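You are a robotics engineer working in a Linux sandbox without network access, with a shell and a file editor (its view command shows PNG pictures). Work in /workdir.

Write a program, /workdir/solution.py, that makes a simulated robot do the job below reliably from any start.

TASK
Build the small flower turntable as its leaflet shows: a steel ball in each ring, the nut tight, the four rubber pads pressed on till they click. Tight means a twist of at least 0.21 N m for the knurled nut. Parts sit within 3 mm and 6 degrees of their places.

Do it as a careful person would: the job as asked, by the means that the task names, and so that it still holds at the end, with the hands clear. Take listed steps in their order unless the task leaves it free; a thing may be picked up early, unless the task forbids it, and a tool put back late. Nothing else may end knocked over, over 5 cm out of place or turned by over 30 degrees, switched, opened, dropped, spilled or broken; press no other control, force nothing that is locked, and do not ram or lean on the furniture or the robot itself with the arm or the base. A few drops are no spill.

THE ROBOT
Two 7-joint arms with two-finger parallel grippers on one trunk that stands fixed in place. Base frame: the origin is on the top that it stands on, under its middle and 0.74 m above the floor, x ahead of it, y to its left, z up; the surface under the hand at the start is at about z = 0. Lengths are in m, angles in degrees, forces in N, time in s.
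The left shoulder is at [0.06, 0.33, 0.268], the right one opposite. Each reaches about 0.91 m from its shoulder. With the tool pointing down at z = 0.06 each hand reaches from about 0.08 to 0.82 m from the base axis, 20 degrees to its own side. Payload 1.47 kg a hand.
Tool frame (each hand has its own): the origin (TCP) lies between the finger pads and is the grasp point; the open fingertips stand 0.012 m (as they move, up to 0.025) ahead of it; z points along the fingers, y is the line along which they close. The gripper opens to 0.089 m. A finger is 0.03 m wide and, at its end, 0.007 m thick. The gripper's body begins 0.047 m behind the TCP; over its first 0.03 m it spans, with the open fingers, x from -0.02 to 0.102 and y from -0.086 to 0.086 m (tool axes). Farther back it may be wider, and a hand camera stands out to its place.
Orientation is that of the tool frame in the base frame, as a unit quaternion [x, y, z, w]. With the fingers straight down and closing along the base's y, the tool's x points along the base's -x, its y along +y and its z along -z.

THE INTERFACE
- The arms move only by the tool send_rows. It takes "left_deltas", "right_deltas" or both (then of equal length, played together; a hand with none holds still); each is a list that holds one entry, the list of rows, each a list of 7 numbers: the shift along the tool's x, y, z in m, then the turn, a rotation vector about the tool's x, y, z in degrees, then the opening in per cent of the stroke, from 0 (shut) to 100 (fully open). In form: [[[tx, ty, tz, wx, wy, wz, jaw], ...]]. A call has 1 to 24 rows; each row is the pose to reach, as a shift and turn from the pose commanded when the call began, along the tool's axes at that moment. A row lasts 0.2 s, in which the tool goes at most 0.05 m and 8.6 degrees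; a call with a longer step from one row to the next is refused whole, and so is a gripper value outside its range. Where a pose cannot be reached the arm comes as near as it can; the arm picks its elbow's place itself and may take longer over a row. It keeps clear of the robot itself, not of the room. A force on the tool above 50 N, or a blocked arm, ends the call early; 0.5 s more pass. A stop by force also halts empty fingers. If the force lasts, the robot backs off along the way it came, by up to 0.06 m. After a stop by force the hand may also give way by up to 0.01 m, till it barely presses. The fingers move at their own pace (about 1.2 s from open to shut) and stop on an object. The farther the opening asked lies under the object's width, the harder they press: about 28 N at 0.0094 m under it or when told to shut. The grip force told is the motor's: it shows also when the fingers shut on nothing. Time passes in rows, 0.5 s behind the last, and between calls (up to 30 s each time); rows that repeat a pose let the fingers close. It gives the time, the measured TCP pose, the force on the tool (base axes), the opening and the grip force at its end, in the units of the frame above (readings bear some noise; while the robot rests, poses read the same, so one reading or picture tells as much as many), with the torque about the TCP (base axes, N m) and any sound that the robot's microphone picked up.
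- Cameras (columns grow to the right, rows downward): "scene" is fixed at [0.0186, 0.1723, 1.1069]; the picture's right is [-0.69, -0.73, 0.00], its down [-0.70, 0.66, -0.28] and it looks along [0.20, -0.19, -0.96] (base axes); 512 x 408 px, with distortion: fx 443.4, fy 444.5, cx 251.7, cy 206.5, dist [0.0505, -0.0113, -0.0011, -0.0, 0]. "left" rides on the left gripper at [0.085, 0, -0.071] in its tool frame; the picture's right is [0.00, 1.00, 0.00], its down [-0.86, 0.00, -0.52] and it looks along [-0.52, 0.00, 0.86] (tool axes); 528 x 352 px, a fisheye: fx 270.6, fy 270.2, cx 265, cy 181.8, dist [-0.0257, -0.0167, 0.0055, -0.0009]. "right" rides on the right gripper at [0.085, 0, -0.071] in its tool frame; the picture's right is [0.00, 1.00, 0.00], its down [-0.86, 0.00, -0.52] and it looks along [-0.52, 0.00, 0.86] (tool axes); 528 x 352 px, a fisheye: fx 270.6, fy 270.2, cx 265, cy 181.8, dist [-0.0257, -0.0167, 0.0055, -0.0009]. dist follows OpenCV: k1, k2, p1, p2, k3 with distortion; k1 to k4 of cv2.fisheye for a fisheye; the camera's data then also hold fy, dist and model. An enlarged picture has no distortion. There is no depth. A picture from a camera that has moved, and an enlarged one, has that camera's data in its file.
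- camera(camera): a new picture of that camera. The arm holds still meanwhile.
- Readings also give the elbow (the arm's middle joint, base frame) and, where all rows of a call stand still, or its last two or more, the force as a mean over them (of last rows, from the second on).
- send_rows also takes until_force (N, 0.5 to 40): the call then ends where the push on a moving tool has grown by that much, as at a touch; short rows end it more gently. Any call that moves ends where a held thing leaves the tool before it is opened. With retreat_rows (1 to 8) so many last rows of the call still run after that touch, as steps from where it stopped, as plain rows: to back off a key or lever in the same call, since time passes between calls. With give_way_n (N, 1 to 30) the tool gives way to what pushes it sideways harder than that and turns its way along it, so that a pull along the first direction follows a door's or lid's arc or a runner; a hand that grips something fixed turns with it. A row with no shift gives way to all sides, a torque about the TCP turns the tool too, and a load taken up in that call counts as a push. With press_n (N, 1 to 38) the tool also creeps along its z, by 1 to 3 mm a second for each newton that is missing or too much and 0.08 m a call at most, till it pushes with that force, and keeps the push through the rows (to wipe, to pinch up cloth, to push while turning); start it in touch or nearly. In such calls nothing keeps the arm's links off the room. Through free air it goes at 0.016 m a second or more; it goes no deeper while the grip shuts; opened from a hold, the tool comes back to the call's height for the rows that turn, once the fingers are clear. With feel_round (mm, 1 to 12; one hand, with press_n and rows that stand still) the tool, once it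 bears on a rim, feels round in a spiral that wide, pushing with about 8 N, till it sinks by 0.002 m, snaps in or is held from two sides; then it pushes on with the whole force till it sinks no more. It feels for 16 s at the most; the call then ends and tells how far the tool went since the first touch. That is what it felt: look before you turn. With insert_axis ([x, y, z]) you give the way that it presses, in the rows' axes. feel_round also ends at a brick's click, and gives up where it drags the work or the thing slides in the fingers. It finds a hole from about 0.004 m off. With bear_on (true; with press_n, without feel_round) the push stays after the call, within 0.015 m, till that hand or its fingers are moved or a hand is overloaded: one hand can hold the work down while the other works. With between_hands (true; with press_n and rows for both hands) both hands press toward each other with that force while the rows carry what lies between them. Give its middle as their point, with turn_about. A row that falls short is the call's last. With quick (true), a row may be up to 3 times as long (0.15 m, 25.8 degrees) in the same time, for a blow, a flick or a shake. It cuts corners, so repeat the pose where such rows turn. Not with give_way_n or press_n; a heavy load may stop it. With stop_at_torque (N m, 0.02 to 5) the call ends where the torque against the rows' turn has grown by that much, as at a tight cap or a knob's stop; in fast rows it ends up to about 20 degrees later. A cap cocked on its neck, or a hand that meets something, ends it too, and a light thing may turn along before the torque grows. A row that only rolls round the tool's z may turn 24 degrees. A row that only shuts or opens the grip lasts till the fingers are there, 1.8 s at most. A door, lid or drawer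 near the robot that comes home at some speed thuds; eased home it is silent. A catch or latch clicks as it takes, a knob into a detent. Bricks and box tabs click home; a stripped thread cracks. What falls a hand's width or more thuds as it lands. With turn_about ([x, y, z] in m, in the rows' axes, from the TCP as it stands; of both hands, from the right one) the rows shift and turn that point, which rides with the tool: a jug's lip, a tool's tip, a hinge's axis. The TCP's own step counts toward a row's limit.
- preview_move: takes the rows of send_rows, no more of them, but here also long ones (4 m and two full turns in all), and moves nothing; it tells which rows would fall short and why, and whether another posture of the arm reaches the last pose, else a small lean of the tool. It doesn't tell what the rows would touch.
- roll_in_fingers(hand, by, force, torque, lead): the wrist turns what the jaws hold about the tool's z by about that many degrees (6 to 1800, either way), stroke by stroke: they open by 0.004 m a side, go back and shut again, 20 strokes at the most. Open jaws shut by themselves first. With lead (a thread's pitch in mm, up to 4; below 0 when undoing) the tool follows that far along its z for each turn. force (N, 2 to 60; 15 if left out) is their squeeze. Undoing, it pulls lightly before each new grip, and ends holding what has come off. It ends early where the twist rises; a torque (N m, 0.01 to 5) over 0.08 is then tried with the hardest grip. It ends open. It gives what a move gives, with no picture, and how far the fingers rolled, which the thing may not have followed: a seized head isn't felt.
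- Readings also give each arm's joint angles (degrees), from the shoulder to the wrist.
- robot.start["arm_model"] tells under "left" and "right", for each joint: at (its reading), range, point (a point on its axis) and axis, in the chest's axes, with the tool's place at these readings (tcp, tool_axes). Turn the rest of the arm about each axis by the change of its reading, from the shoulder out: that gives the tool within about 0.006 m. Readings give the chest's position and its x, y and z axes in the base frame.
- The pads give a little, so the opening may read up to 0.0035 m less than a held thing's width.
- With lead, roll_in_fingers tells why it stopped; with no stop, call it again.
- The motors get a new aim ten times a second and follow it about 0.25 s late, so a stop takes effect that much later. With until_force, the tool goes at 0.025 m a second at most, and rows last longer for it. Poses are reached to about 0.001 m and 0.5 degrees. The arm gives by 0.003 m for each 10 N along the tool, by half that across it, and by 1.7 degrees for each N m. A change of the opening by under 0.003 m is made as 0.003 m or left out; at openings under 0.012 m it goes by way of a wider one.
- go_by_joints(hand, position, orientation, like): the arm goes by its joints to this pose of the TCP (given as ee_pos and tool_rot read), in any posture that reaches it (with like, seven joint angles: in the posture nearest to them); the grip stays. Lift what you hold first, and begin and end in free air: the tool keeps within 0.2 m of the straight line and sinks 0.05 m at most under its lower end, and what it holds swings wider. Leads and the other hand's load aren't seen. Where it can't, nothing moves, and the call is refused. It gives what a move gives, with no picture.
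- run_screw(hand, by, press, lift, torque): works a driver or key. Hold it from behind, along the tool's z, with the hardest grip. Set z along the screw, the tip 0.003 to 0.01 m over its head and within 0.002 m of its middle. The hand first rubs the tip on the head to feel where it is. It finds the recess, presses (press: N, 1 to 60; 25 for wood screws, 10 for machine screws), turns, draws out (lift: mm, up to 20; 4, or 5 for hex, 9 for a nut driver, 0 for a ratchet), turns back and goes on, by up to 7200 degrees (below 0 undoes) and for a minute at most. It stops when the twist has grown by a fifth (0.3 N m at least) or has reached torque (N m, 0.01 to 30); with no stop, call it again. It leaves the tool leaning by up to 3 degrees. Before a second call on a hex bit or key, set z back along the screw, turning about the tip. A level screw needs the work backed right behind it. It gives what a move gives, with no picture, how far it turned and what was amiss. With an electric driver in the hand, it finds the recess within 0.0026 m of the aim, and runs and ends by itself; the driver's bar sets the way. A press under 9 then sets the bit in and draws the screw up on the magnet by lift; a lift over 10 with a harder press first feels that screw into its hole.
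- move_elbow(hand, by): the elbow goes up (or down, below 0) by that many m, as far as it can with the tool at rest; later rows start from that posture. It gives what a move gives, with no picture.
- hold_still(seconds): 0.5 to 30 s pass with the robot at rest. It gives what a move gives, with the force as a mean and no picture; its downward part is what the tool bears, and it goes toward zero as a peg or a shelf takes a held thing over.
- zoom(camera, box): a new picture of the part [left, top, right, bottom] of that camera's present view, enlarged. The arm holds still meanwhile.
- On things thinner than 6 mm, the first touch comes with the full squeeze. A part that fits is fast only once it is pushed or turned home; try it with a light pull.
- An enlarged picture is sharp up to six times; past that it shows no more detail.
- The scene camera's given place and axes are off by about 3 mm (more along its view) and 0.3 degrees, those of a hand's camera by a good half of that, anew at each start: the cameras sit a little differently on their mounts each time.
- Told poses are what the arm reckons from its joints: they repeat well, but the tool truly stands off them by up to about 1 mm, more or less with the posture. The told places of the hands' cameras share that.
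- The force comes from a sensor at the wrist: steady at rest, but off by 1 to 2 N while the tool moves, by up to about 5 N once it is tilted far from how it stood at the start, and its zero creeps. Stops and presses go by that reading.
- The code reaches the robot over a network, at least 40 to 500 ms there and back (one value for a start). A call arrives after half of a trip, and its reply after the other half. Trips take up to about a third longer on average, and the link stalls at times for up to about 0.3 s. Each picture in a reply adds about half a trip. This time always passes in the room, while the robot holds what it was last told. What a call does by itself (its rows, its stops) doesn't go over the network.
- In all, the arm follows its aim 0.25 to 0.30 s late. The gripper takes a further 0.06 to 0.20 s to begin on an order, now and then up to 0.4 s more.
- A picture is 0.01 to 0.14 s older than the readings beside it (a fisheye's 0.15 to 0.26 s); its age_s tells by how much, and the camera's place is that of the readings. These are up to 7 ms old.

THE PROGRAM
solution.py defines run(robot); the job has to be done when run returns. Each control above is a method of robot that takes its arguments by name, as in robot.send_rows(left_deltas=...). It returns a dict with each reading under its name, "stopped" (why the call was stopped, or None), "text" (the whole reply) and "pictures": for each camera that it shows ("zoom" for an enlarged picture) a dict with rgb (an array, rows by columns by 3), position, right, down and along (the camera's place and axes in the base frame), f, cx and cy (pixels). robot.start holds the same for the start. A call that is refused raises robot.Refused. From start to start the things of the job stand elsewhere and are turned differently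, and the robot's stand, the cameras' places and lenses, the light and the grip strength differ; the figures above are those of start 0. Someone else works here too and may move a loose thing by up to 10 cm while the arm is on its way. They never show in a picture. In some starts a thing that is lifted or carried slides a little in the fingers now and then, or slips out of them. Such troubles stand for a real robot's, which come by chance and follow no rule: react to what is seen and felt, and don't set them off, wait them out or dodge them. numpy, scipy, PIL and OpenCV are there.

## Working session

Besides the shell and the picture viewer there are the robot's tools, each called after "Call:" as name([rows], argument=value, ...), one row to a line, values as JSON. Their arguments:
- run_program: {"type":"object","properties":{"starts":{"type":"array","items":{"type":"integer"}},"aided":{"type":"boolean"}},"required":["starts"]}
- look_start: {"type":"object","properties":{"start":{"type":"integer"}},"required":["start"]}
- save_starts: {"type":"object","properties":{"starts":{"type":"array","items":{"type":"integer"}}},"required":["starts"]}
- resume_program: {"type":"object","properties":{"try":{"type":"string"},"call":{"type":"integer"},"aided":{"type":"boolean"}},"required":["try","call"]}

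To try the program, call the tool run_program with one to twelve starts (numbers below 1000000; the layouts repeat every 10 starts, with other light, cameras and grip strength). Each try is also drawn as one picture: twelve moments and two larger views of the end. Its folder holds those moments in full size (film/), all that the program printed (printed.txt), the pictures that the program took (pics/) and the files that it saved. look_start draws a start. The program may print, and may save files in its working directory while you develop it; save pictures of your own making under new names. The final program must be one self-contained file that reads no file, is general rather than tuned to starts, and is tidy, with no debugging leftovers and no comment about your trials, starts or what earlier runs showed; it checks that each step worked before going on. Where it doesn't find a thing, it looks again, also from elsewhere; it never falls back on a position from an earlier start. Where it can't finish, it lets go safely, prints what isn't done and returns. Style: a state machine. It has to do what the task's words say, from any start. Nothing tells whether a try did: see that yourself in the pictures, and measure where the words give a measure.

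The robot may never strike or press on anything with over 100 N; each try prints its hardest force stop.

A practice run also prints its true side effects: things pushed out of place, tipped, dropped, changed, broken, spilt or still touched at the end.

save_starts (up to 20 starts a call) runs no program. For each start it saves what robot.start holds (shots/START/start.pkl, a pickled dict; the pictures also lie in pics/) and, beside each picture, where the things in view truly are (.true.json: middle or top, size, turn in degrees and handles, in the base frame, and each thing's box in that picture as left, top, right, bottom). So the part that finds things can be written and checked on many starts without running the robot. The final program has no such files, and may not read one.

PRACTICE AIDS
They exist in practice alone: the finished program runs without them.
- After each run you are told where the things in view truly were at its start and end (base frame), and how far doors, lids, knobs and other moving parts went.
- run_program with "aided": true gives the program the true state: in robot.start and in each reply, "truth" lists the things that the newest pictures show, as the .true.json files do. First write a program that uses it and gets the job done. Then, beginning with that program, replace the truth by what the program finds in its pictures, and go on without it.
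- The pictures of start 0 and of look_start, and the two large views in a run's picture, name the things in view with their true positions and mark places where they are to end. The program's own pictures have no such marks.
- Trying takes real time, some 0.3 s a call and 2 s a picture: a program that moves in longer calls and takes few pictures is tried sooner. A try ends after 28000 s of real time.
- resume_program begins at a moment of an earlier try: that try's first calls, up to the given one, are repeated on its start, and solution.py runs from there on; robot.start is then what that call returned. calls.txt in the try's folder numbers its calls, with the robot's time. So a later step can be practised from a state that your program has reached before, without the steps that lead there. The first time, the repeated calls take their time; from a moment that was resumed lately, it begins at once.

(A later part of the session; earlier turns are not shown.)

Call:
run_program(starts=[90,91,92,93,94,95,96,97,98,99,100,101])

```text
start 90: the program ran to its end; ended at 1023 s after 460 calls; force stops 0; side effects: none; picture: runs/060_start90/film.png
truly, at the start (base frame, m): green spindle base middle [0.258, 0.118, 0.035], turned -81.0 degrees; brass bush middle [0.428, 0.004, 0.015], turned -106.0 degrees; ball cage middle [0.259, -0.103, 0.005], turned -79.0 degrees; steel ball middle [0.149, -0.256, 0.019], turned -95.0 degrees; steel ball middle [0.191, -0.26, 0.019], turned -95.0 degrees; steel ball middle [0.233, -0.263, 0.019], turned -95.0 degrees; steel ball middle [0.275, -0.267, 0.019], turned -95.0 degrees; steel ball middle [0.146, -0.298, 0.019], turned -95.0 degrees; steel ball middle [0.188, -0.302, 0.019], turned -95.0 degrees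; steel ball middle [0.229, -0.305, 0.019], turned -95.0 degrees; steel ball middle [0.271, -0.309, 0.019], turned -95.0 degrees; plywood disc middle [0.265, 0.382, 0.012], turned -100.0 degrees; thick washer middle [0.422, -0.065, 0.004], turned -100.0 degrees; knurled nut middle [0.429, -0.149, 0.006], turned -58.0 degrees; rubber pad middle [0.402, 0.201, 0.013], turned -77.0 degrees; rubber pad middle [0.446, 0.329, 0.013], turned -95.0 degrees
truly, at the end (base frame, m): green spindle base middle [0.258, 0.118, 0.035], turned -80.0 degrees; brass bush middle [0.258, 0.118, 0.035], turned -145.0 degrees; ball cage middle [0.258, 0.118, 0.025], turned -60.0 degrees; plywood disc middle [0.257, 0.117, 0.047], turned -59.0 degrees; thick washer middle [0.258, 0.117, 0.053], turned -99.0 degrees; knurled nut middle [0.258, 0.118, 0.063], turned -22.0 degrees; rubber pad middle [0.273, 0.181, 0.061], turned -31.0 degrees; rubber pad middle [0.321, 0.101, 0.061], turned -142.0 degrees; rubber pad middle [0.193, 0.133, 0.061], turned -148.0 degrees; rubber pad middle [0.242, 0.053, 0.061], turned -146.0 degrees; potted bay middle [0.294, -0.497, 0.253], turned 0.0 degrees; bay pot middle [0.3, -0.508, 0.138], turned 0.0 degrees
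The turntable is built.

start 91: the program ran to its end; ended at 1034 s after 458 calls; force stops 0; side effects: none; picture: runs/060_start91/film.png
truly, at the start (base frame, m): green spindle base middle [0.243, 0.013, 0.035], turned -86.0 degrees; brass bush middle [0.4, -0.14, 0.015], turned -107.0 degrees; ball cage middle [0.204, -0.203, 0.005], turned -87.0 degrees; steel ball middle [0.243, -0.326, 0.019], turned -118.0 degrees; steel ball middle [0.281, -0.346, 0.019], turned -118.0 degrees; steel ball middle [0.318, -0.365, 0.019], turned -118.0 degrees; steel ball middle [0.355, -0.384, 0.019], turned -118.0 degrees; steel ball middle [0.224, -0.363, 0.019], turned -118.0 degrees; steel ball middle [0.261, -0.383, 0.019], turned -118.0 degrees; steel ball middle [0.298, -0.402, 0.019], turned -118.0 degrees; steel ball middle [0.336, -0.422, 0.019], turned -118.0 degrees; plywood disc middle [0.23, 0.264, 0.012], turned -93.0 degrees; thick washer middle [0.329, -0.164, 0.004], turned -106.0 degrees; knurled nut middle [0.437, -0.228, 0.006], turned -65.0 degrees; rubber pad middle [0.385, 0.173, 0.013], turned -68.0 degrees; rubber pad middle [0.402, 0.236, 0.013], turned -91.0 degrees
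truly, at the end (base frame, m): green spindle base middle [0.243, 0.012, 0.035], turned -85.0 degrees; ball cage middle [0.244, 0.012, 0.025], turned -73.0 degrees; plywood disc middle [0.243, 0.013, 0.047], turned -73.0 degrees; thick washer middle [0.243, 0.013, 0.053], turned -76.0 degrees; knurled nut middle [0.243, 0.012, 0.063], turned -156.0 degrees; rubber pad middle [0.185, 0.044, 0.061], turned -83.0 degrees; rubber pad middle [0.212, -0.045, 0.061], turned -104.0 degrees; rubber pad middle [0.274, 0.071, 0.061], turned -119.0 degrees; rubber pad middle [0.301, -0.018, 0.061], turned -158.0 degrees; potted bay middle [0.294, -0.597, 0.253], turned 0.0 degrees
The turntable is built.

start 92: the program ran to its end; ended at 893 s after 444 calls; force stops 0; side effects: none; picture: runs/060_start92/film.png
truly, at the start (base frame, m): green spindle base middle [0.311, -0.052, 0.035], turned -88.0 degrees; brass bush middle [0.478, -0.138, 0.015], turned -96.0 degrees; ball cage middle [0.3, -0.25, 0.005], turned -86.0 degrees; steel ball middle [0.295, -0.376, 0.019], turned -130.0 degrees; steel ball middle [0.327, -0.402, 0.019], turned -130.0 degrees; steel ball middle [0.36, -0.429, 0.019], turned -130.0 degrees; steel ball middle [0.392, -0.456, 0.019], turned -130.0 degrees; steel ball middle [0.268, -0.408, 0.019], turned -130.0 degrees; steel ball middle [0.3, -0.435, 0.019], turned -130.0 degrees; steel ball middle [0.333, -0.462, 0.019], turned -130.0 degrees; steel ball middle [0.365, -0.488, 0.019], turned -130.0 degrees; plywood disc middle [0.301, 0.227, 0.012], turned -104.0 degrees; thick washer middle [0.478, -0.179, 0.004], turned -91.0 degrees; knurled nut middle [0.482, -0.303, 0.006], turned -106.0 degrees; rubber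 pad middle [0.464, 0.024, 0.013], turned -112.0 degrees; rubber pad middle [0.48, 0.189, 0.013], turned -91.0 degrees
truly, at the end (base frame, m): green spindle base middle [0.309, -0.054, 0.035], turned -86.0 degrees; ball cage middle [0.309, -0.054, 0.025], turned -61.0 degrees; plywood disc middle [0.308, -0.053, 0.047], turned -65.0 degrees; thick washer middle [0.309, -0.054, 0.053], turned -68.0 degrees; knurled nut middle [0.309, -0.054, 0.063], turned 165.0 degrees; rubber pad middle [0.246, -0.031, 0.061], turned -143.0 degrees; rubber pad middle [0.286, -0.115, 0.061], turned -133.0 degrees; rubber pad middle [0.371, -0.076, 0.061], turned -151.0 degrees; rubber pad middle [0.331, 0.009, 0.061], turned -121.0 degrees; potted bay middle [0.344, -0.647, 0.253], turned 0.0 degrees
The turntable is built.

start 93: the program ran to its end; ended at 1250 s after 535 calls; force stops 0; side effects: none; picture: runs/060_start93/film.png
truly, at the start (base frame, m): green spindle base middle [0.244, 0.066, 0.035], turned -98.0 degrees; brass bush middle [0.389, -0.062, 0.015], turned -69.0 degrees; ball cage middle [0.159, -0.139, 0.005], turned -82.0 degrees; steel ball middle [0.209, -0.354, 0.019], turned -61.0 degrees; steel ball middle [0.245, -0.334, 0.019], turned -61.0 degrees; steel ball middle [0.282, -0.313, 0.019], turned -61.0 degrees; steel ball middle [0.319, -0.293, 0.019], turned -61.0 degrees; steel ball middle [0.229, -0.391, 0.019], turned -61.0 degrees; steel ball middle [0.266, -0.371, 0.019], turned -61.0 degrees; steel ball middle [0.302, -0.35, 0.019], turned -61.0 degrees; steel ball middle [0.339, -0.33, 0.019], turned -61.0 degrees; plywood disc middle [0.234, 0.31, 0.012], turned -85.0 degrees; thick washer middle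 [0.329, -0.2, 0.004], turned -79.0 degrees; knurled nut middle [0.383, -0.193, 0.006], turned -65.0 degrees; rubber pad middle [0.454, 0.203, 0.013], turned -66.0 degrees; rubber pad middle [0.379, 0.225, 0.013], turned -126.0 degrees
truly, at the end (base frame, m): green spindle base middle [0.243, 0.066, 0.035], turned -98.0 degrees; brass bush middle [0.244, 0.067, 0.035], turned -25.0 degrees; ball cage middle [0.244, 0.067, 0.025], turned -73.0 degrees; plywood disc middle [0.243, 0.066, 0.047], turned -72.0 degrees; thick washer middle [0.244, 0.066, 0.053], turned -32.0 degrees; knurled nut middle [0.243, 0.066, 0.063], turned -18.0 degrees; rubber pad middle [0.273, 0.124, 0.061], turned -88.0 degrees; rubber pad middle [0.302, 0.035, 0.061], turned -163.0 degrees; rubber pad middle [0.213, 0.007, 0.061], turned -26.0 degrees; rubber pad middle [0.184, 0.096, 0.061], turned -117.0 degrees; potted bay middle [0.294, -0.547, 0.253], turned 0.0 degrees; bay pot middle [0.3, -0.558, 0.138], turned 0.0 degrees
MOUNT: the disc slipped out of the fingers.
MOUNT: the pad slipped out of the fingers.
MOUNT: the pad slipped out of the fingers.
The turntable is built.

start 94: the program ran to its end; ended at 897 s after 434 calls; force stops 0; side effects: none; picture: runs/060_start94/film.png
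truly, at the start (base frame, m): green spindle base middle [0.372, -0.048, 0.035], turned -85.0 degrees; brass bush middle [0.415, -0.186, 0.015], turned -83.0 degrees; ball cage middle [0.31, -0.25, 0.005], turned -90.0 degrees; steel ball middle [0.184, -0.368, 0.019], turned -93.0 degrees; steel ball middle [0.226, -0.37, 0.019], turned -93.0 degrees; steel ball middle [0.268, -0.372, 0.019], turned -93.0 degrees; steel ball middle [0.31, -0.374, 0.019], turned -93.0 degrees; steel ball middle [0.182, -0.41, 0.019], turned -93.0 degrees; steel ball middle [0.224, -0.412, 0.019], turned -93.0 degrees; steel ball middle [0.266, -0.414, 0.019], turned -93.0 degrees; steel ball middle [0.308, -0.416, 0.019], turned -93.0 degrees; plywood disc middle [0.268, 0.209, 0.012], turned -85.0 degrees; thick washer middle [0.445, -0.231, 0.004], turned -74.0 degrees; knurled nut middle [0.45, -0.287, 0.006], turned -112.0 degrees; rubber pad middle [0.423, 0.135, 0.013], turned -79.0 degrees; rubber pad middle [0.415, 0.199, 0.013], turned -103.0 degrees
truly, at the end (base frame, m): green spindle base middle [0.371, -0.048, 0.035], turned -85.0 degrees; ball cage middle [0.372, -0.048, 0.025], turned -62.0 degrees; plywood disc middle [0.371, -0.048, 0.047], turned -64.0 degrees; thick washer middle [0.372, -0.048, 0.053], turned -45.0 degrees; knurled nut middle [0.371, -0.048, 0.063], turned -132.0 degrees; rubber pad middle [0.393, 0.014, 0.061], turned -96.0 degrees; rubber pad middle [0.433, -0.07, 0.061], turned -118.0 degrees; rubber pad middle [0.308, -0.026, 0.061], turned -114.0 degrees; rubber pad middle [0.349, -0.111, 0.061], turned -107.0 degrees; potted bay middle [0.344, -0.647, 0.253], turned 0.0 degrees
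The turntable is built.

start 95: the program ran to its end; ended at 936 s after 439 calls; force stops 0; side effects: none; picture: runs/060_start95/film.png
truly, at the start (base frame, m): green spindle base middle [0.367, -0.041, 0.035], turned -81.0 degrees; brass bush middle [0.458, -0.18, 0.015], turned -90.0 degrees; ball cage middle [0.237, -0.248, 0.005], turned -84.0 degrees; steel ball middle [0.315, -0.386, 0.019], turned -90.0 degrees; steel ball middle [0.357, -0.386, 0.019], turned -90.0 degrees; steel ball middle [0.399, -0.385, 0.019], turned -90.0 degrees; steel ball middle [0.441, -0.385, 0.019], turned -90.0 degrees; steel ball middle [0.315, -0.428, 0.019], turned -90.0 degrees; steel ball middle [0.357, -0.428, 0.019], turned -90.0 degrees; steel ball middle [0.399, -0.427, 0.019], turned -90.0 degrees; steel ball middle [0.441, -0.427, 0.019], turned -90.0 degrees; plywood disc middle [0.314, 0.212, 0.012], turned -83.0 degrees; thick washer middle [0.381, -0.292, 0.004], turned -98.0 degrees; knurled nut middle [0.501, -0.287, 0.006], turned -99.0 degrees; rubber pad middle [0.459, 0.106, 0.013], turned -95.0 degrees; rubber pad middle [0.457, 0.177, 0.013], turned -77.0 degrees
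truly, at the end (base frame, m): green spindle base middle [0.366, -0.041, 0.035], turned -81.0 degrees; ball cage middle [0.368, -0.041, 0.025], turned -62.0 degrees; plywood disc middle [0.367, -0.041, 0.047], turned -63.0 degrees; thick washer middle [0.366, -0.041, 0.053], turned -74.0 degrees; knurled nut middle [0.366, -0.041, 0.063], turned -109.0 degrees; rubber pad middle [0.347, -0.104, 0.061], turned -115.0 degrees; rubber pad middle [0.43, -0.061, 0.061], turned -108.0 degrees; rubber pad middle [0.304, -0.021, 0.061], turned -132.0 degrees; rubber pad middle [0.387, 0.022, 0.061], turned -151.0 degrees; potted bay middle [0.344, -0.647, 0.253], turned 0.0 degrees
The turntable is built.

start 96: the program ran to its end; ended at 940 s after 438 calls; force stops 0; side effects: none; picture: runs/060_start96/film.png
truly, at the start (base frame, m): green spindle base middle [0.289, -0.042, 0.035], turned -91.0 degrees; brass bush middle [0.431, -0.156, 0.015], turned -82.0 degrees; ball cage middle [0.289, -0.255, 0.005], turned -87.0 degrees; steel ball middle [0.259, -0.452, 0.019], turned -56.0 degrees; steel ball middle [0.294, -0.429, 0.019], turned -56.0 degrees; steel ball middle [0.329, -0.406, 0.019], turned -56.0 degrees; steel ball middle [0.364, -0.383, 0.019], turned -56.0 degrees; steel ball middle [0.282, -0.487, 0.019], turned -56.0 degrees; steel ball middle [0.317, -0.464, 0.019], turned -56.0 degrees; steel ball middle [0.352, -0.441, 0.019], turned -56.0 degrees; steel ball middle [0.387, -0.418, 0.019], turned -56.0 degrees; plywood disc middle [0.275, 0.192, 0.012], turned -73.0 degrees; thick washer middle [0.417, -0.215, 0.004], turned -75.0 degrees; knurled nut middle [0.462, -0.284, 0.006], turned -75.0 degrees; rubber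 pad middle [0.459, 0.096, 0.013], turned -51.0 degrees; rubber pad middle [0.521, 0.179, 0.013], turned -65.0 degrees
truly, at the end (base frame, m): green spindle base middle [0.289, -0.043, 0.035], turned -91.0 degrees; ball cage middle [0.29, -0.043, 0.025], turned -61.0 degrees; plywood disc middle [0.289, -0.042, 0.047], turned -60.0 degrees; thick washer middle [0.289, -0.043, 0.053], turned -47.0 degrees; knurled nut middle [0.289, -0.043, 0.063], turned -80.0 degrees; rubber pad middle [0.225, -0.025, 0.061], turned -86.0 degrees; rubber pad middle [0.306, 0.021, 0.061], turned -94.0 degrees; rubber pad middle [0.353, -0.059, 0.061], turned -151.0 degrees; rubber pad middle [0.272, -0.106, 0.061], turned -161.0 degrees; potted bay middle [0.344, -0.647, 0.253], turned 0.0 degrees
The turntable is built.

start 97: the program ran to its end; ended at 945 s after 446 calls; force stops 0; side effects: none; picture: runs/060_start97/film.png
truly, at the start (base frame, m): green spindle base middle [0.337, -0.051, 0.035], turned -89.0 degrees; brass bush middle [0.464, -0.084, 0.015], turned -116.0 degrees; ball cage middle [0.213, -0.251, 0.005], turned -99.0 degrees; steel ball middle [0.247, -0.383, 0.019], turned -101.0 degrees; steel ball middle [0.288, -0.391, 0.019], turned -101.0 degrees; steel ball middle [0.33, -0.4, 0.019], turned -101.0 degrees; steel ball middle [0.371, -0.408, 0.019], turned -101.0 degrees; steel ball middle [0.239, -0.424, 0.019], turned -101.0 degrees; steel ball middle [0.28, -0.433, 0.019], turned -101.0 degrees; steel ball middle [0.321, -0.441, 0.019], turned -101.0 degrees; steel ball middle [0.362, -0.449, 0.019], turned -101.0 degrees; plywood disc middle [0.3, 0.204, 0.012], turned -88.0 degrees; thick washer middle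 [0.397, -0.199, 0.004], turned -105.0 degrees; knurled nut middle [0.441, -0.323, 0.006], turned -121.0 degrees; rubber pad middle [0.472, 0.057, 0.013], turned -100.0 degrees; rubber pad middle [0.454, 0.188, 0.013], turned -128.0 degrees
truly, at the end (base frame, m): green spindle base middle [0.336, -0.052, 0.035], turned -89.0 degrees; ball cage middle [0.337, -0.051, 0.025], turned -77.0 degrees; plywood disc middle [0.336, -0.051, 0.047], turned -81.0 degrees; thick washer middle [0.336, -0.051, 0.053], turned -75.0 degrees; knurled nut middle [0.336, -0.052, 0.063], turned -103.0 degrees; rubber pad middle [0.389, -0.09, 0.061], turned -100.0 degrees; rubber pad middle [0.282, -0.012, 0.061], turned -160.0 degrees; rubber pad middle [0.297, -0.104, 0.061], turned -162.0 degrees; rubber pad middle [0.375, 0.002, 0.061], turned -178.0 degrees; potted bay middle [0.344, -0.647, 0.253], turned 0.0 degrees
The turntable is built.

start 98: the program ran to its end; ended at 1057 s after 462 calls; force stops 0; side effects: none; picture: runs/060_start98/film.png
truly, at the start (base frame, m): green spindle base middle [0.24, 0.13, 0.035], turned -93.0 degrees; brass bush middle [0.428, -0.002, 0.015], turned -87.0 degrees; ball cage middle [0.228, -0.09, 0.005], turned -86.0 degrees; steel ball middle [0.254, -0.252, 0.019], turned -74.0 degrees; steel ball middle [0.294, -0.24, 0.019], turned -74.0 degrees; steel ball middle [0.334, -0.229, 0.019], turned -74.0 degrees; steel ball middle [0.374, -0.217, 0.019], turned -74.0 degrees; steel ball middle [0.265, -0.293, 0.019], turned -74.0 degrees; steel ball middle [0.306, -0.281, 0.019], turned -74.0 degrees; steel ball middle [0.346, -0.269, 0.019], turned -74.0 degrees; steel ball middle [0.386, -0.257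, 0.019], turned -74.0 degrees; plywood disc middle [0.28, 0.356, 0.012], turned -93.0 degrees; thick washer middle [0.347, -0.052, 0.004], turned -115.0 degrees; knurled nut middle [0.41, -0.131, 0.006], turned -94.0 degrees; rubber pad middle [0.389, 0.207, 0.013], turned -98.0 degrees; rubber pad middle [0.428, 0.328, 0.013], turned -76.0 degrees
truly, at the end (base frame, m): green spindle base middle [0.24, 0.13, 0.035], turned -92.0 degrees; brass bush middle [0.24, 0.129, 0.035], turned -41.0 degrees; ball cage middle [0.241, 0.13, 0.025], turned -74.0 degrees; plywood disc middle [0.239, 0.129, 0.047], turned 104.0 degrees; thick washer middle [0.24, 0.129, 0.053], turned -102.0 degrees; knurled nut middle [0.24, 0.13, 0.063], turned -67.0 degrees; rubber pad middle [0.205, 0.073, 0.061], turned -143.0 degrees; rubber pad middle [0.296, 0.096, 0.061], turned -120.0 degrees; rubber pad middle [0.182, 0.163, 0.061], turned -149.0 degrees; rubber pad middle [0.273, 0.186, 0.061], turned -104.0 degrees; potted bay middle [0.294, -0.497, 0.253], turned 0.0 degrees; bay pot middle [0.3, -0.508, 0.138], turned 0.0 degrees
MOUNT: the washer slipped out of the fingers.
The turntable is built.

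start 99: the program ran to its end; ended at 928 s after 469 calls; force stops 0; side effects: none; picture: runs/060_start99/film.png
truly, at the start (base frame, m): green spindle base middle [0.247, 0.072, 0.035], turned -91.0 degrees; brass bush middle [0.385, -0.069, 0.015], turned -122.0 degrees; ball cage middle [0.149, -0.12, 0.005], turned -96.0 degrees; steel ball middle [0.306, -0.273, 0.019], turned -127.0 degrees; steel ball middle [0.34, -0.298, 0.019], turned -127.0 degrees; steel ball middle [0.373, -0.323, 0.019], turned -127.0 degrees; steel ball middle [0.407, -0.348, 0.019], turned -127.0 degrees; steel ball middle [0.281, -0.306, 0.019], turned -127.0 degrees; steel ball middle [0.315, -0.332, 0.019], turned -127.0 degrees; steel ball middle [0.348, -0.357, 0.019], turned -127.0 degrees; steel ball middle [0.382, -0.382, 0.019], turned -127.0 degrees; plywood disc middle [0.248, 0.289, 0.012], turned -93.0 degrees; thick washer middle [0.339, -0.114, 0.004], turned -80.0 degrees; knurled nut middle [0.428, -0.181, 0.006], turned -93.0 degrees; rubber pad middle [0.408, 0.205, 0.013], turned -67.0 degrees; rubber pad middle [0.439, 0.28, 0.013], turned -116.0 degrees
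truly, at the end (base frame, m): green spindle base middle [0.246, 0.071, 0.035], turned -90.0 degrees; brass bush middle [0.247, 0.071, 0.034], turned 30.0 degrees; ball cage middle [0.247, 0.072, 0.025], turned -104.0 degrees; plywood disc middle [0.247, 0.073, 0.047], turned -60.0 degrees; thick washer middle [0.246, 0.071, 0.053], turned -52.0 degrees; knurled nut middle [0.246, 0.071, 0.063], turned -135.0 degrees; rubber pad middle [0.183, 0.089, 0.061], turned -84.0 degrees; rubber pad middle [0.311, 0.056, 0.061], turned -155.0 degrees; rubber pad middle [0.23, 0.009, 0.061], turned -163.0 degrees; rubber pad middle [0.264, 0.136, 0.061], turned -151.0 degrees; potted bay middle [0.294, -0.547, 0.253], turned 0.0 degrees; bay pot middle [0.3, -0.558, 0.138], turned 0.0 degrees
PICK: the fingers didn't get down beside the disc.
The disc isn't where it was; looking for it.
The turntable is built.

start 100: the program ran to its end; ended at 898 s after 456 calls; force stops 0; side effects: none; picture: runs/060_start100/film.png
truly, at the start (base frame, m): green spindle base middle [0.258, 0.118, 0.035], turned -81.0 degrees; brass bush middle [0.428, 0.004, 0.015], turned -106.0 degrees; ball cage middle [0.259, -0.103, 0.005], turned -79.0 degrees; steel ball middle [0.149, -0.256, 0.019], turned -95.0 degrees; steel ball middle [0.191, -0.26, 0.019], turned -95.0 degrees; steel ball middle [0.233, -0.263, 0.019], turned -95.0 degrees; steel ball middle [0.275, -0.267, 0.019], turned -95.0 degrees; steel ball middle [0.146, -0.298, 0.019], turned -95.0 degrees; steel ball middle [0.188, -0.302, 0.019], turned -95.0 degrees; steel ball middle [0.229, -0.305, 0.019], turned -95.0 degrees; steel ball middle [0.271, -0.309, 0.019], turned -95.0 degrees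; plywood disc middle [0.265, 0.382, 0.012], turned -100.0 degrees; thick washer middle [0.422, -0.065, 0.004], turned -100.0 degrees; knurled nut middle [0.429, -0.149, 0.006], turned -58.0 degrees; rubber pad middle [0.402, 0.201, 0.013], turned -77.0 degrees; rubber pad middle [0.446, 0.329, 0.013], turned -95.0 degrees
truly, at the end (base frame, m): green spindle base middle [0.258, 0.118, 0.035], turned -81.0 degrees; brass bush middle [0.259, 0.118, 0.034], turned -42.0 degrees; ball cage middle [0.259, 0.118, 0.025], turned -62.0 degrees; plywood disc middle [0.258, 0.118, 0.047], turned -63.0 degrees; thick washer middle [0.258, 0.118, 0.053], turned -98.0 degrees; knurled nut middle [0.258, 0.118, 0.063], turned -140.0 degrees; rubber pad middle [0.278, 0.181, 0.061], turned -31.0 degrees; rubber pad middle [0.321, 0.098, 0.061], turned -146.0 degrees; rubber pad middle [0.195, 0.138, 0.061], turned -152.0 degrees; rubber pad middle [0.238, 0.055, 0.061], turned -150.0 degrees; potted bay middle [0.294, -0.497, 0.253], turned 0.0 degrees; bay pot middle [0.3, -0.509, 0.138], turned 0.0 degrees
The turntable is built.

start 101: the program ran to its end; ended at 993 s after 469 calls; force stops 0; side effects: none; picture: runs/060_start101/film.png
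truly, at the start (base frame, m): green spindle base middle [0.243, 0.013, 0.035], turned -86.0 degrees; brass bush middle [0.4, -0.14, 0.015], turned -107.0 degrees; ball cage middle [0.204, -0.203, 0.005], turned -87.0 degrees; steel ball middle [0.243, -0.326, 0.019], turned -118.0 degrees; steel ball middle [0.281, -0.346, 0.019], turned -118.0 degrees; steel ball middle [0.318, -0.365, 0.019], turned -118.0 degrees; steel ball middle [0.355, -0.384, 0.019], turned -118.0 degrees; steel ball middle [0.224, -0.363, 0.019], turned -118.0 degrees; steel ball middle [0.261, -0.383, 0.019], turned -118.0 degrees; steel ball middle [0.298, -0.402, 0.019], turned -118.0 degrees; steel ball middle [0.336, -0.422, 0.019], turned -118.0 degrees; plywood disc middle [0.23, 0.264, 0.012], turned -93.0 degrees; thick washer middle [0.329, -0.164, 0.004], turned -106.0 degrees; knurled nut middle [0.437, -0.228, 0.006], turned -65.0 degrees; rubber pad middle [0.385, 0.173, 0.013], turned -68.0 degrees; rubber pad middle [0.402, 0.236, 0.013], turned -91.0 degrees
truly, at the end (base frame, m): green spindle base middle [0.242, 0.012, 0.035], turned -86.0 degrees; ball cage middle [0.243, 0.012, 0.025], turned -75.0 degrees; plywood disc middle [0.243, 0.012, 0.047], turned -75.0 degrees; thick washer middle [0.243, 0.013, 0.053], turned -76.0 degrees; knurled nut middle [0.242, 0.012, 0.063], turned -18.0 degrees; rubber pad middle [0.21, -0.045, 0.061], turned -82.0 degrees; rubber pad middle [0.277, 0.069, 0.061], turned -116.0 degrees; rubber pad middle [0.3, -0.021, 0.061], turned -124.0 degrees; rubber pad middle [0.186, 0.046, 0.061], turned -84.0 degrees; potted bay middle [0.294, -0.597, 0.253], turned 0.0 degrees
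PICK: the fingers didn't close on the pad.
The pad isn't where it was; looking for it.
The turntable is built.
```

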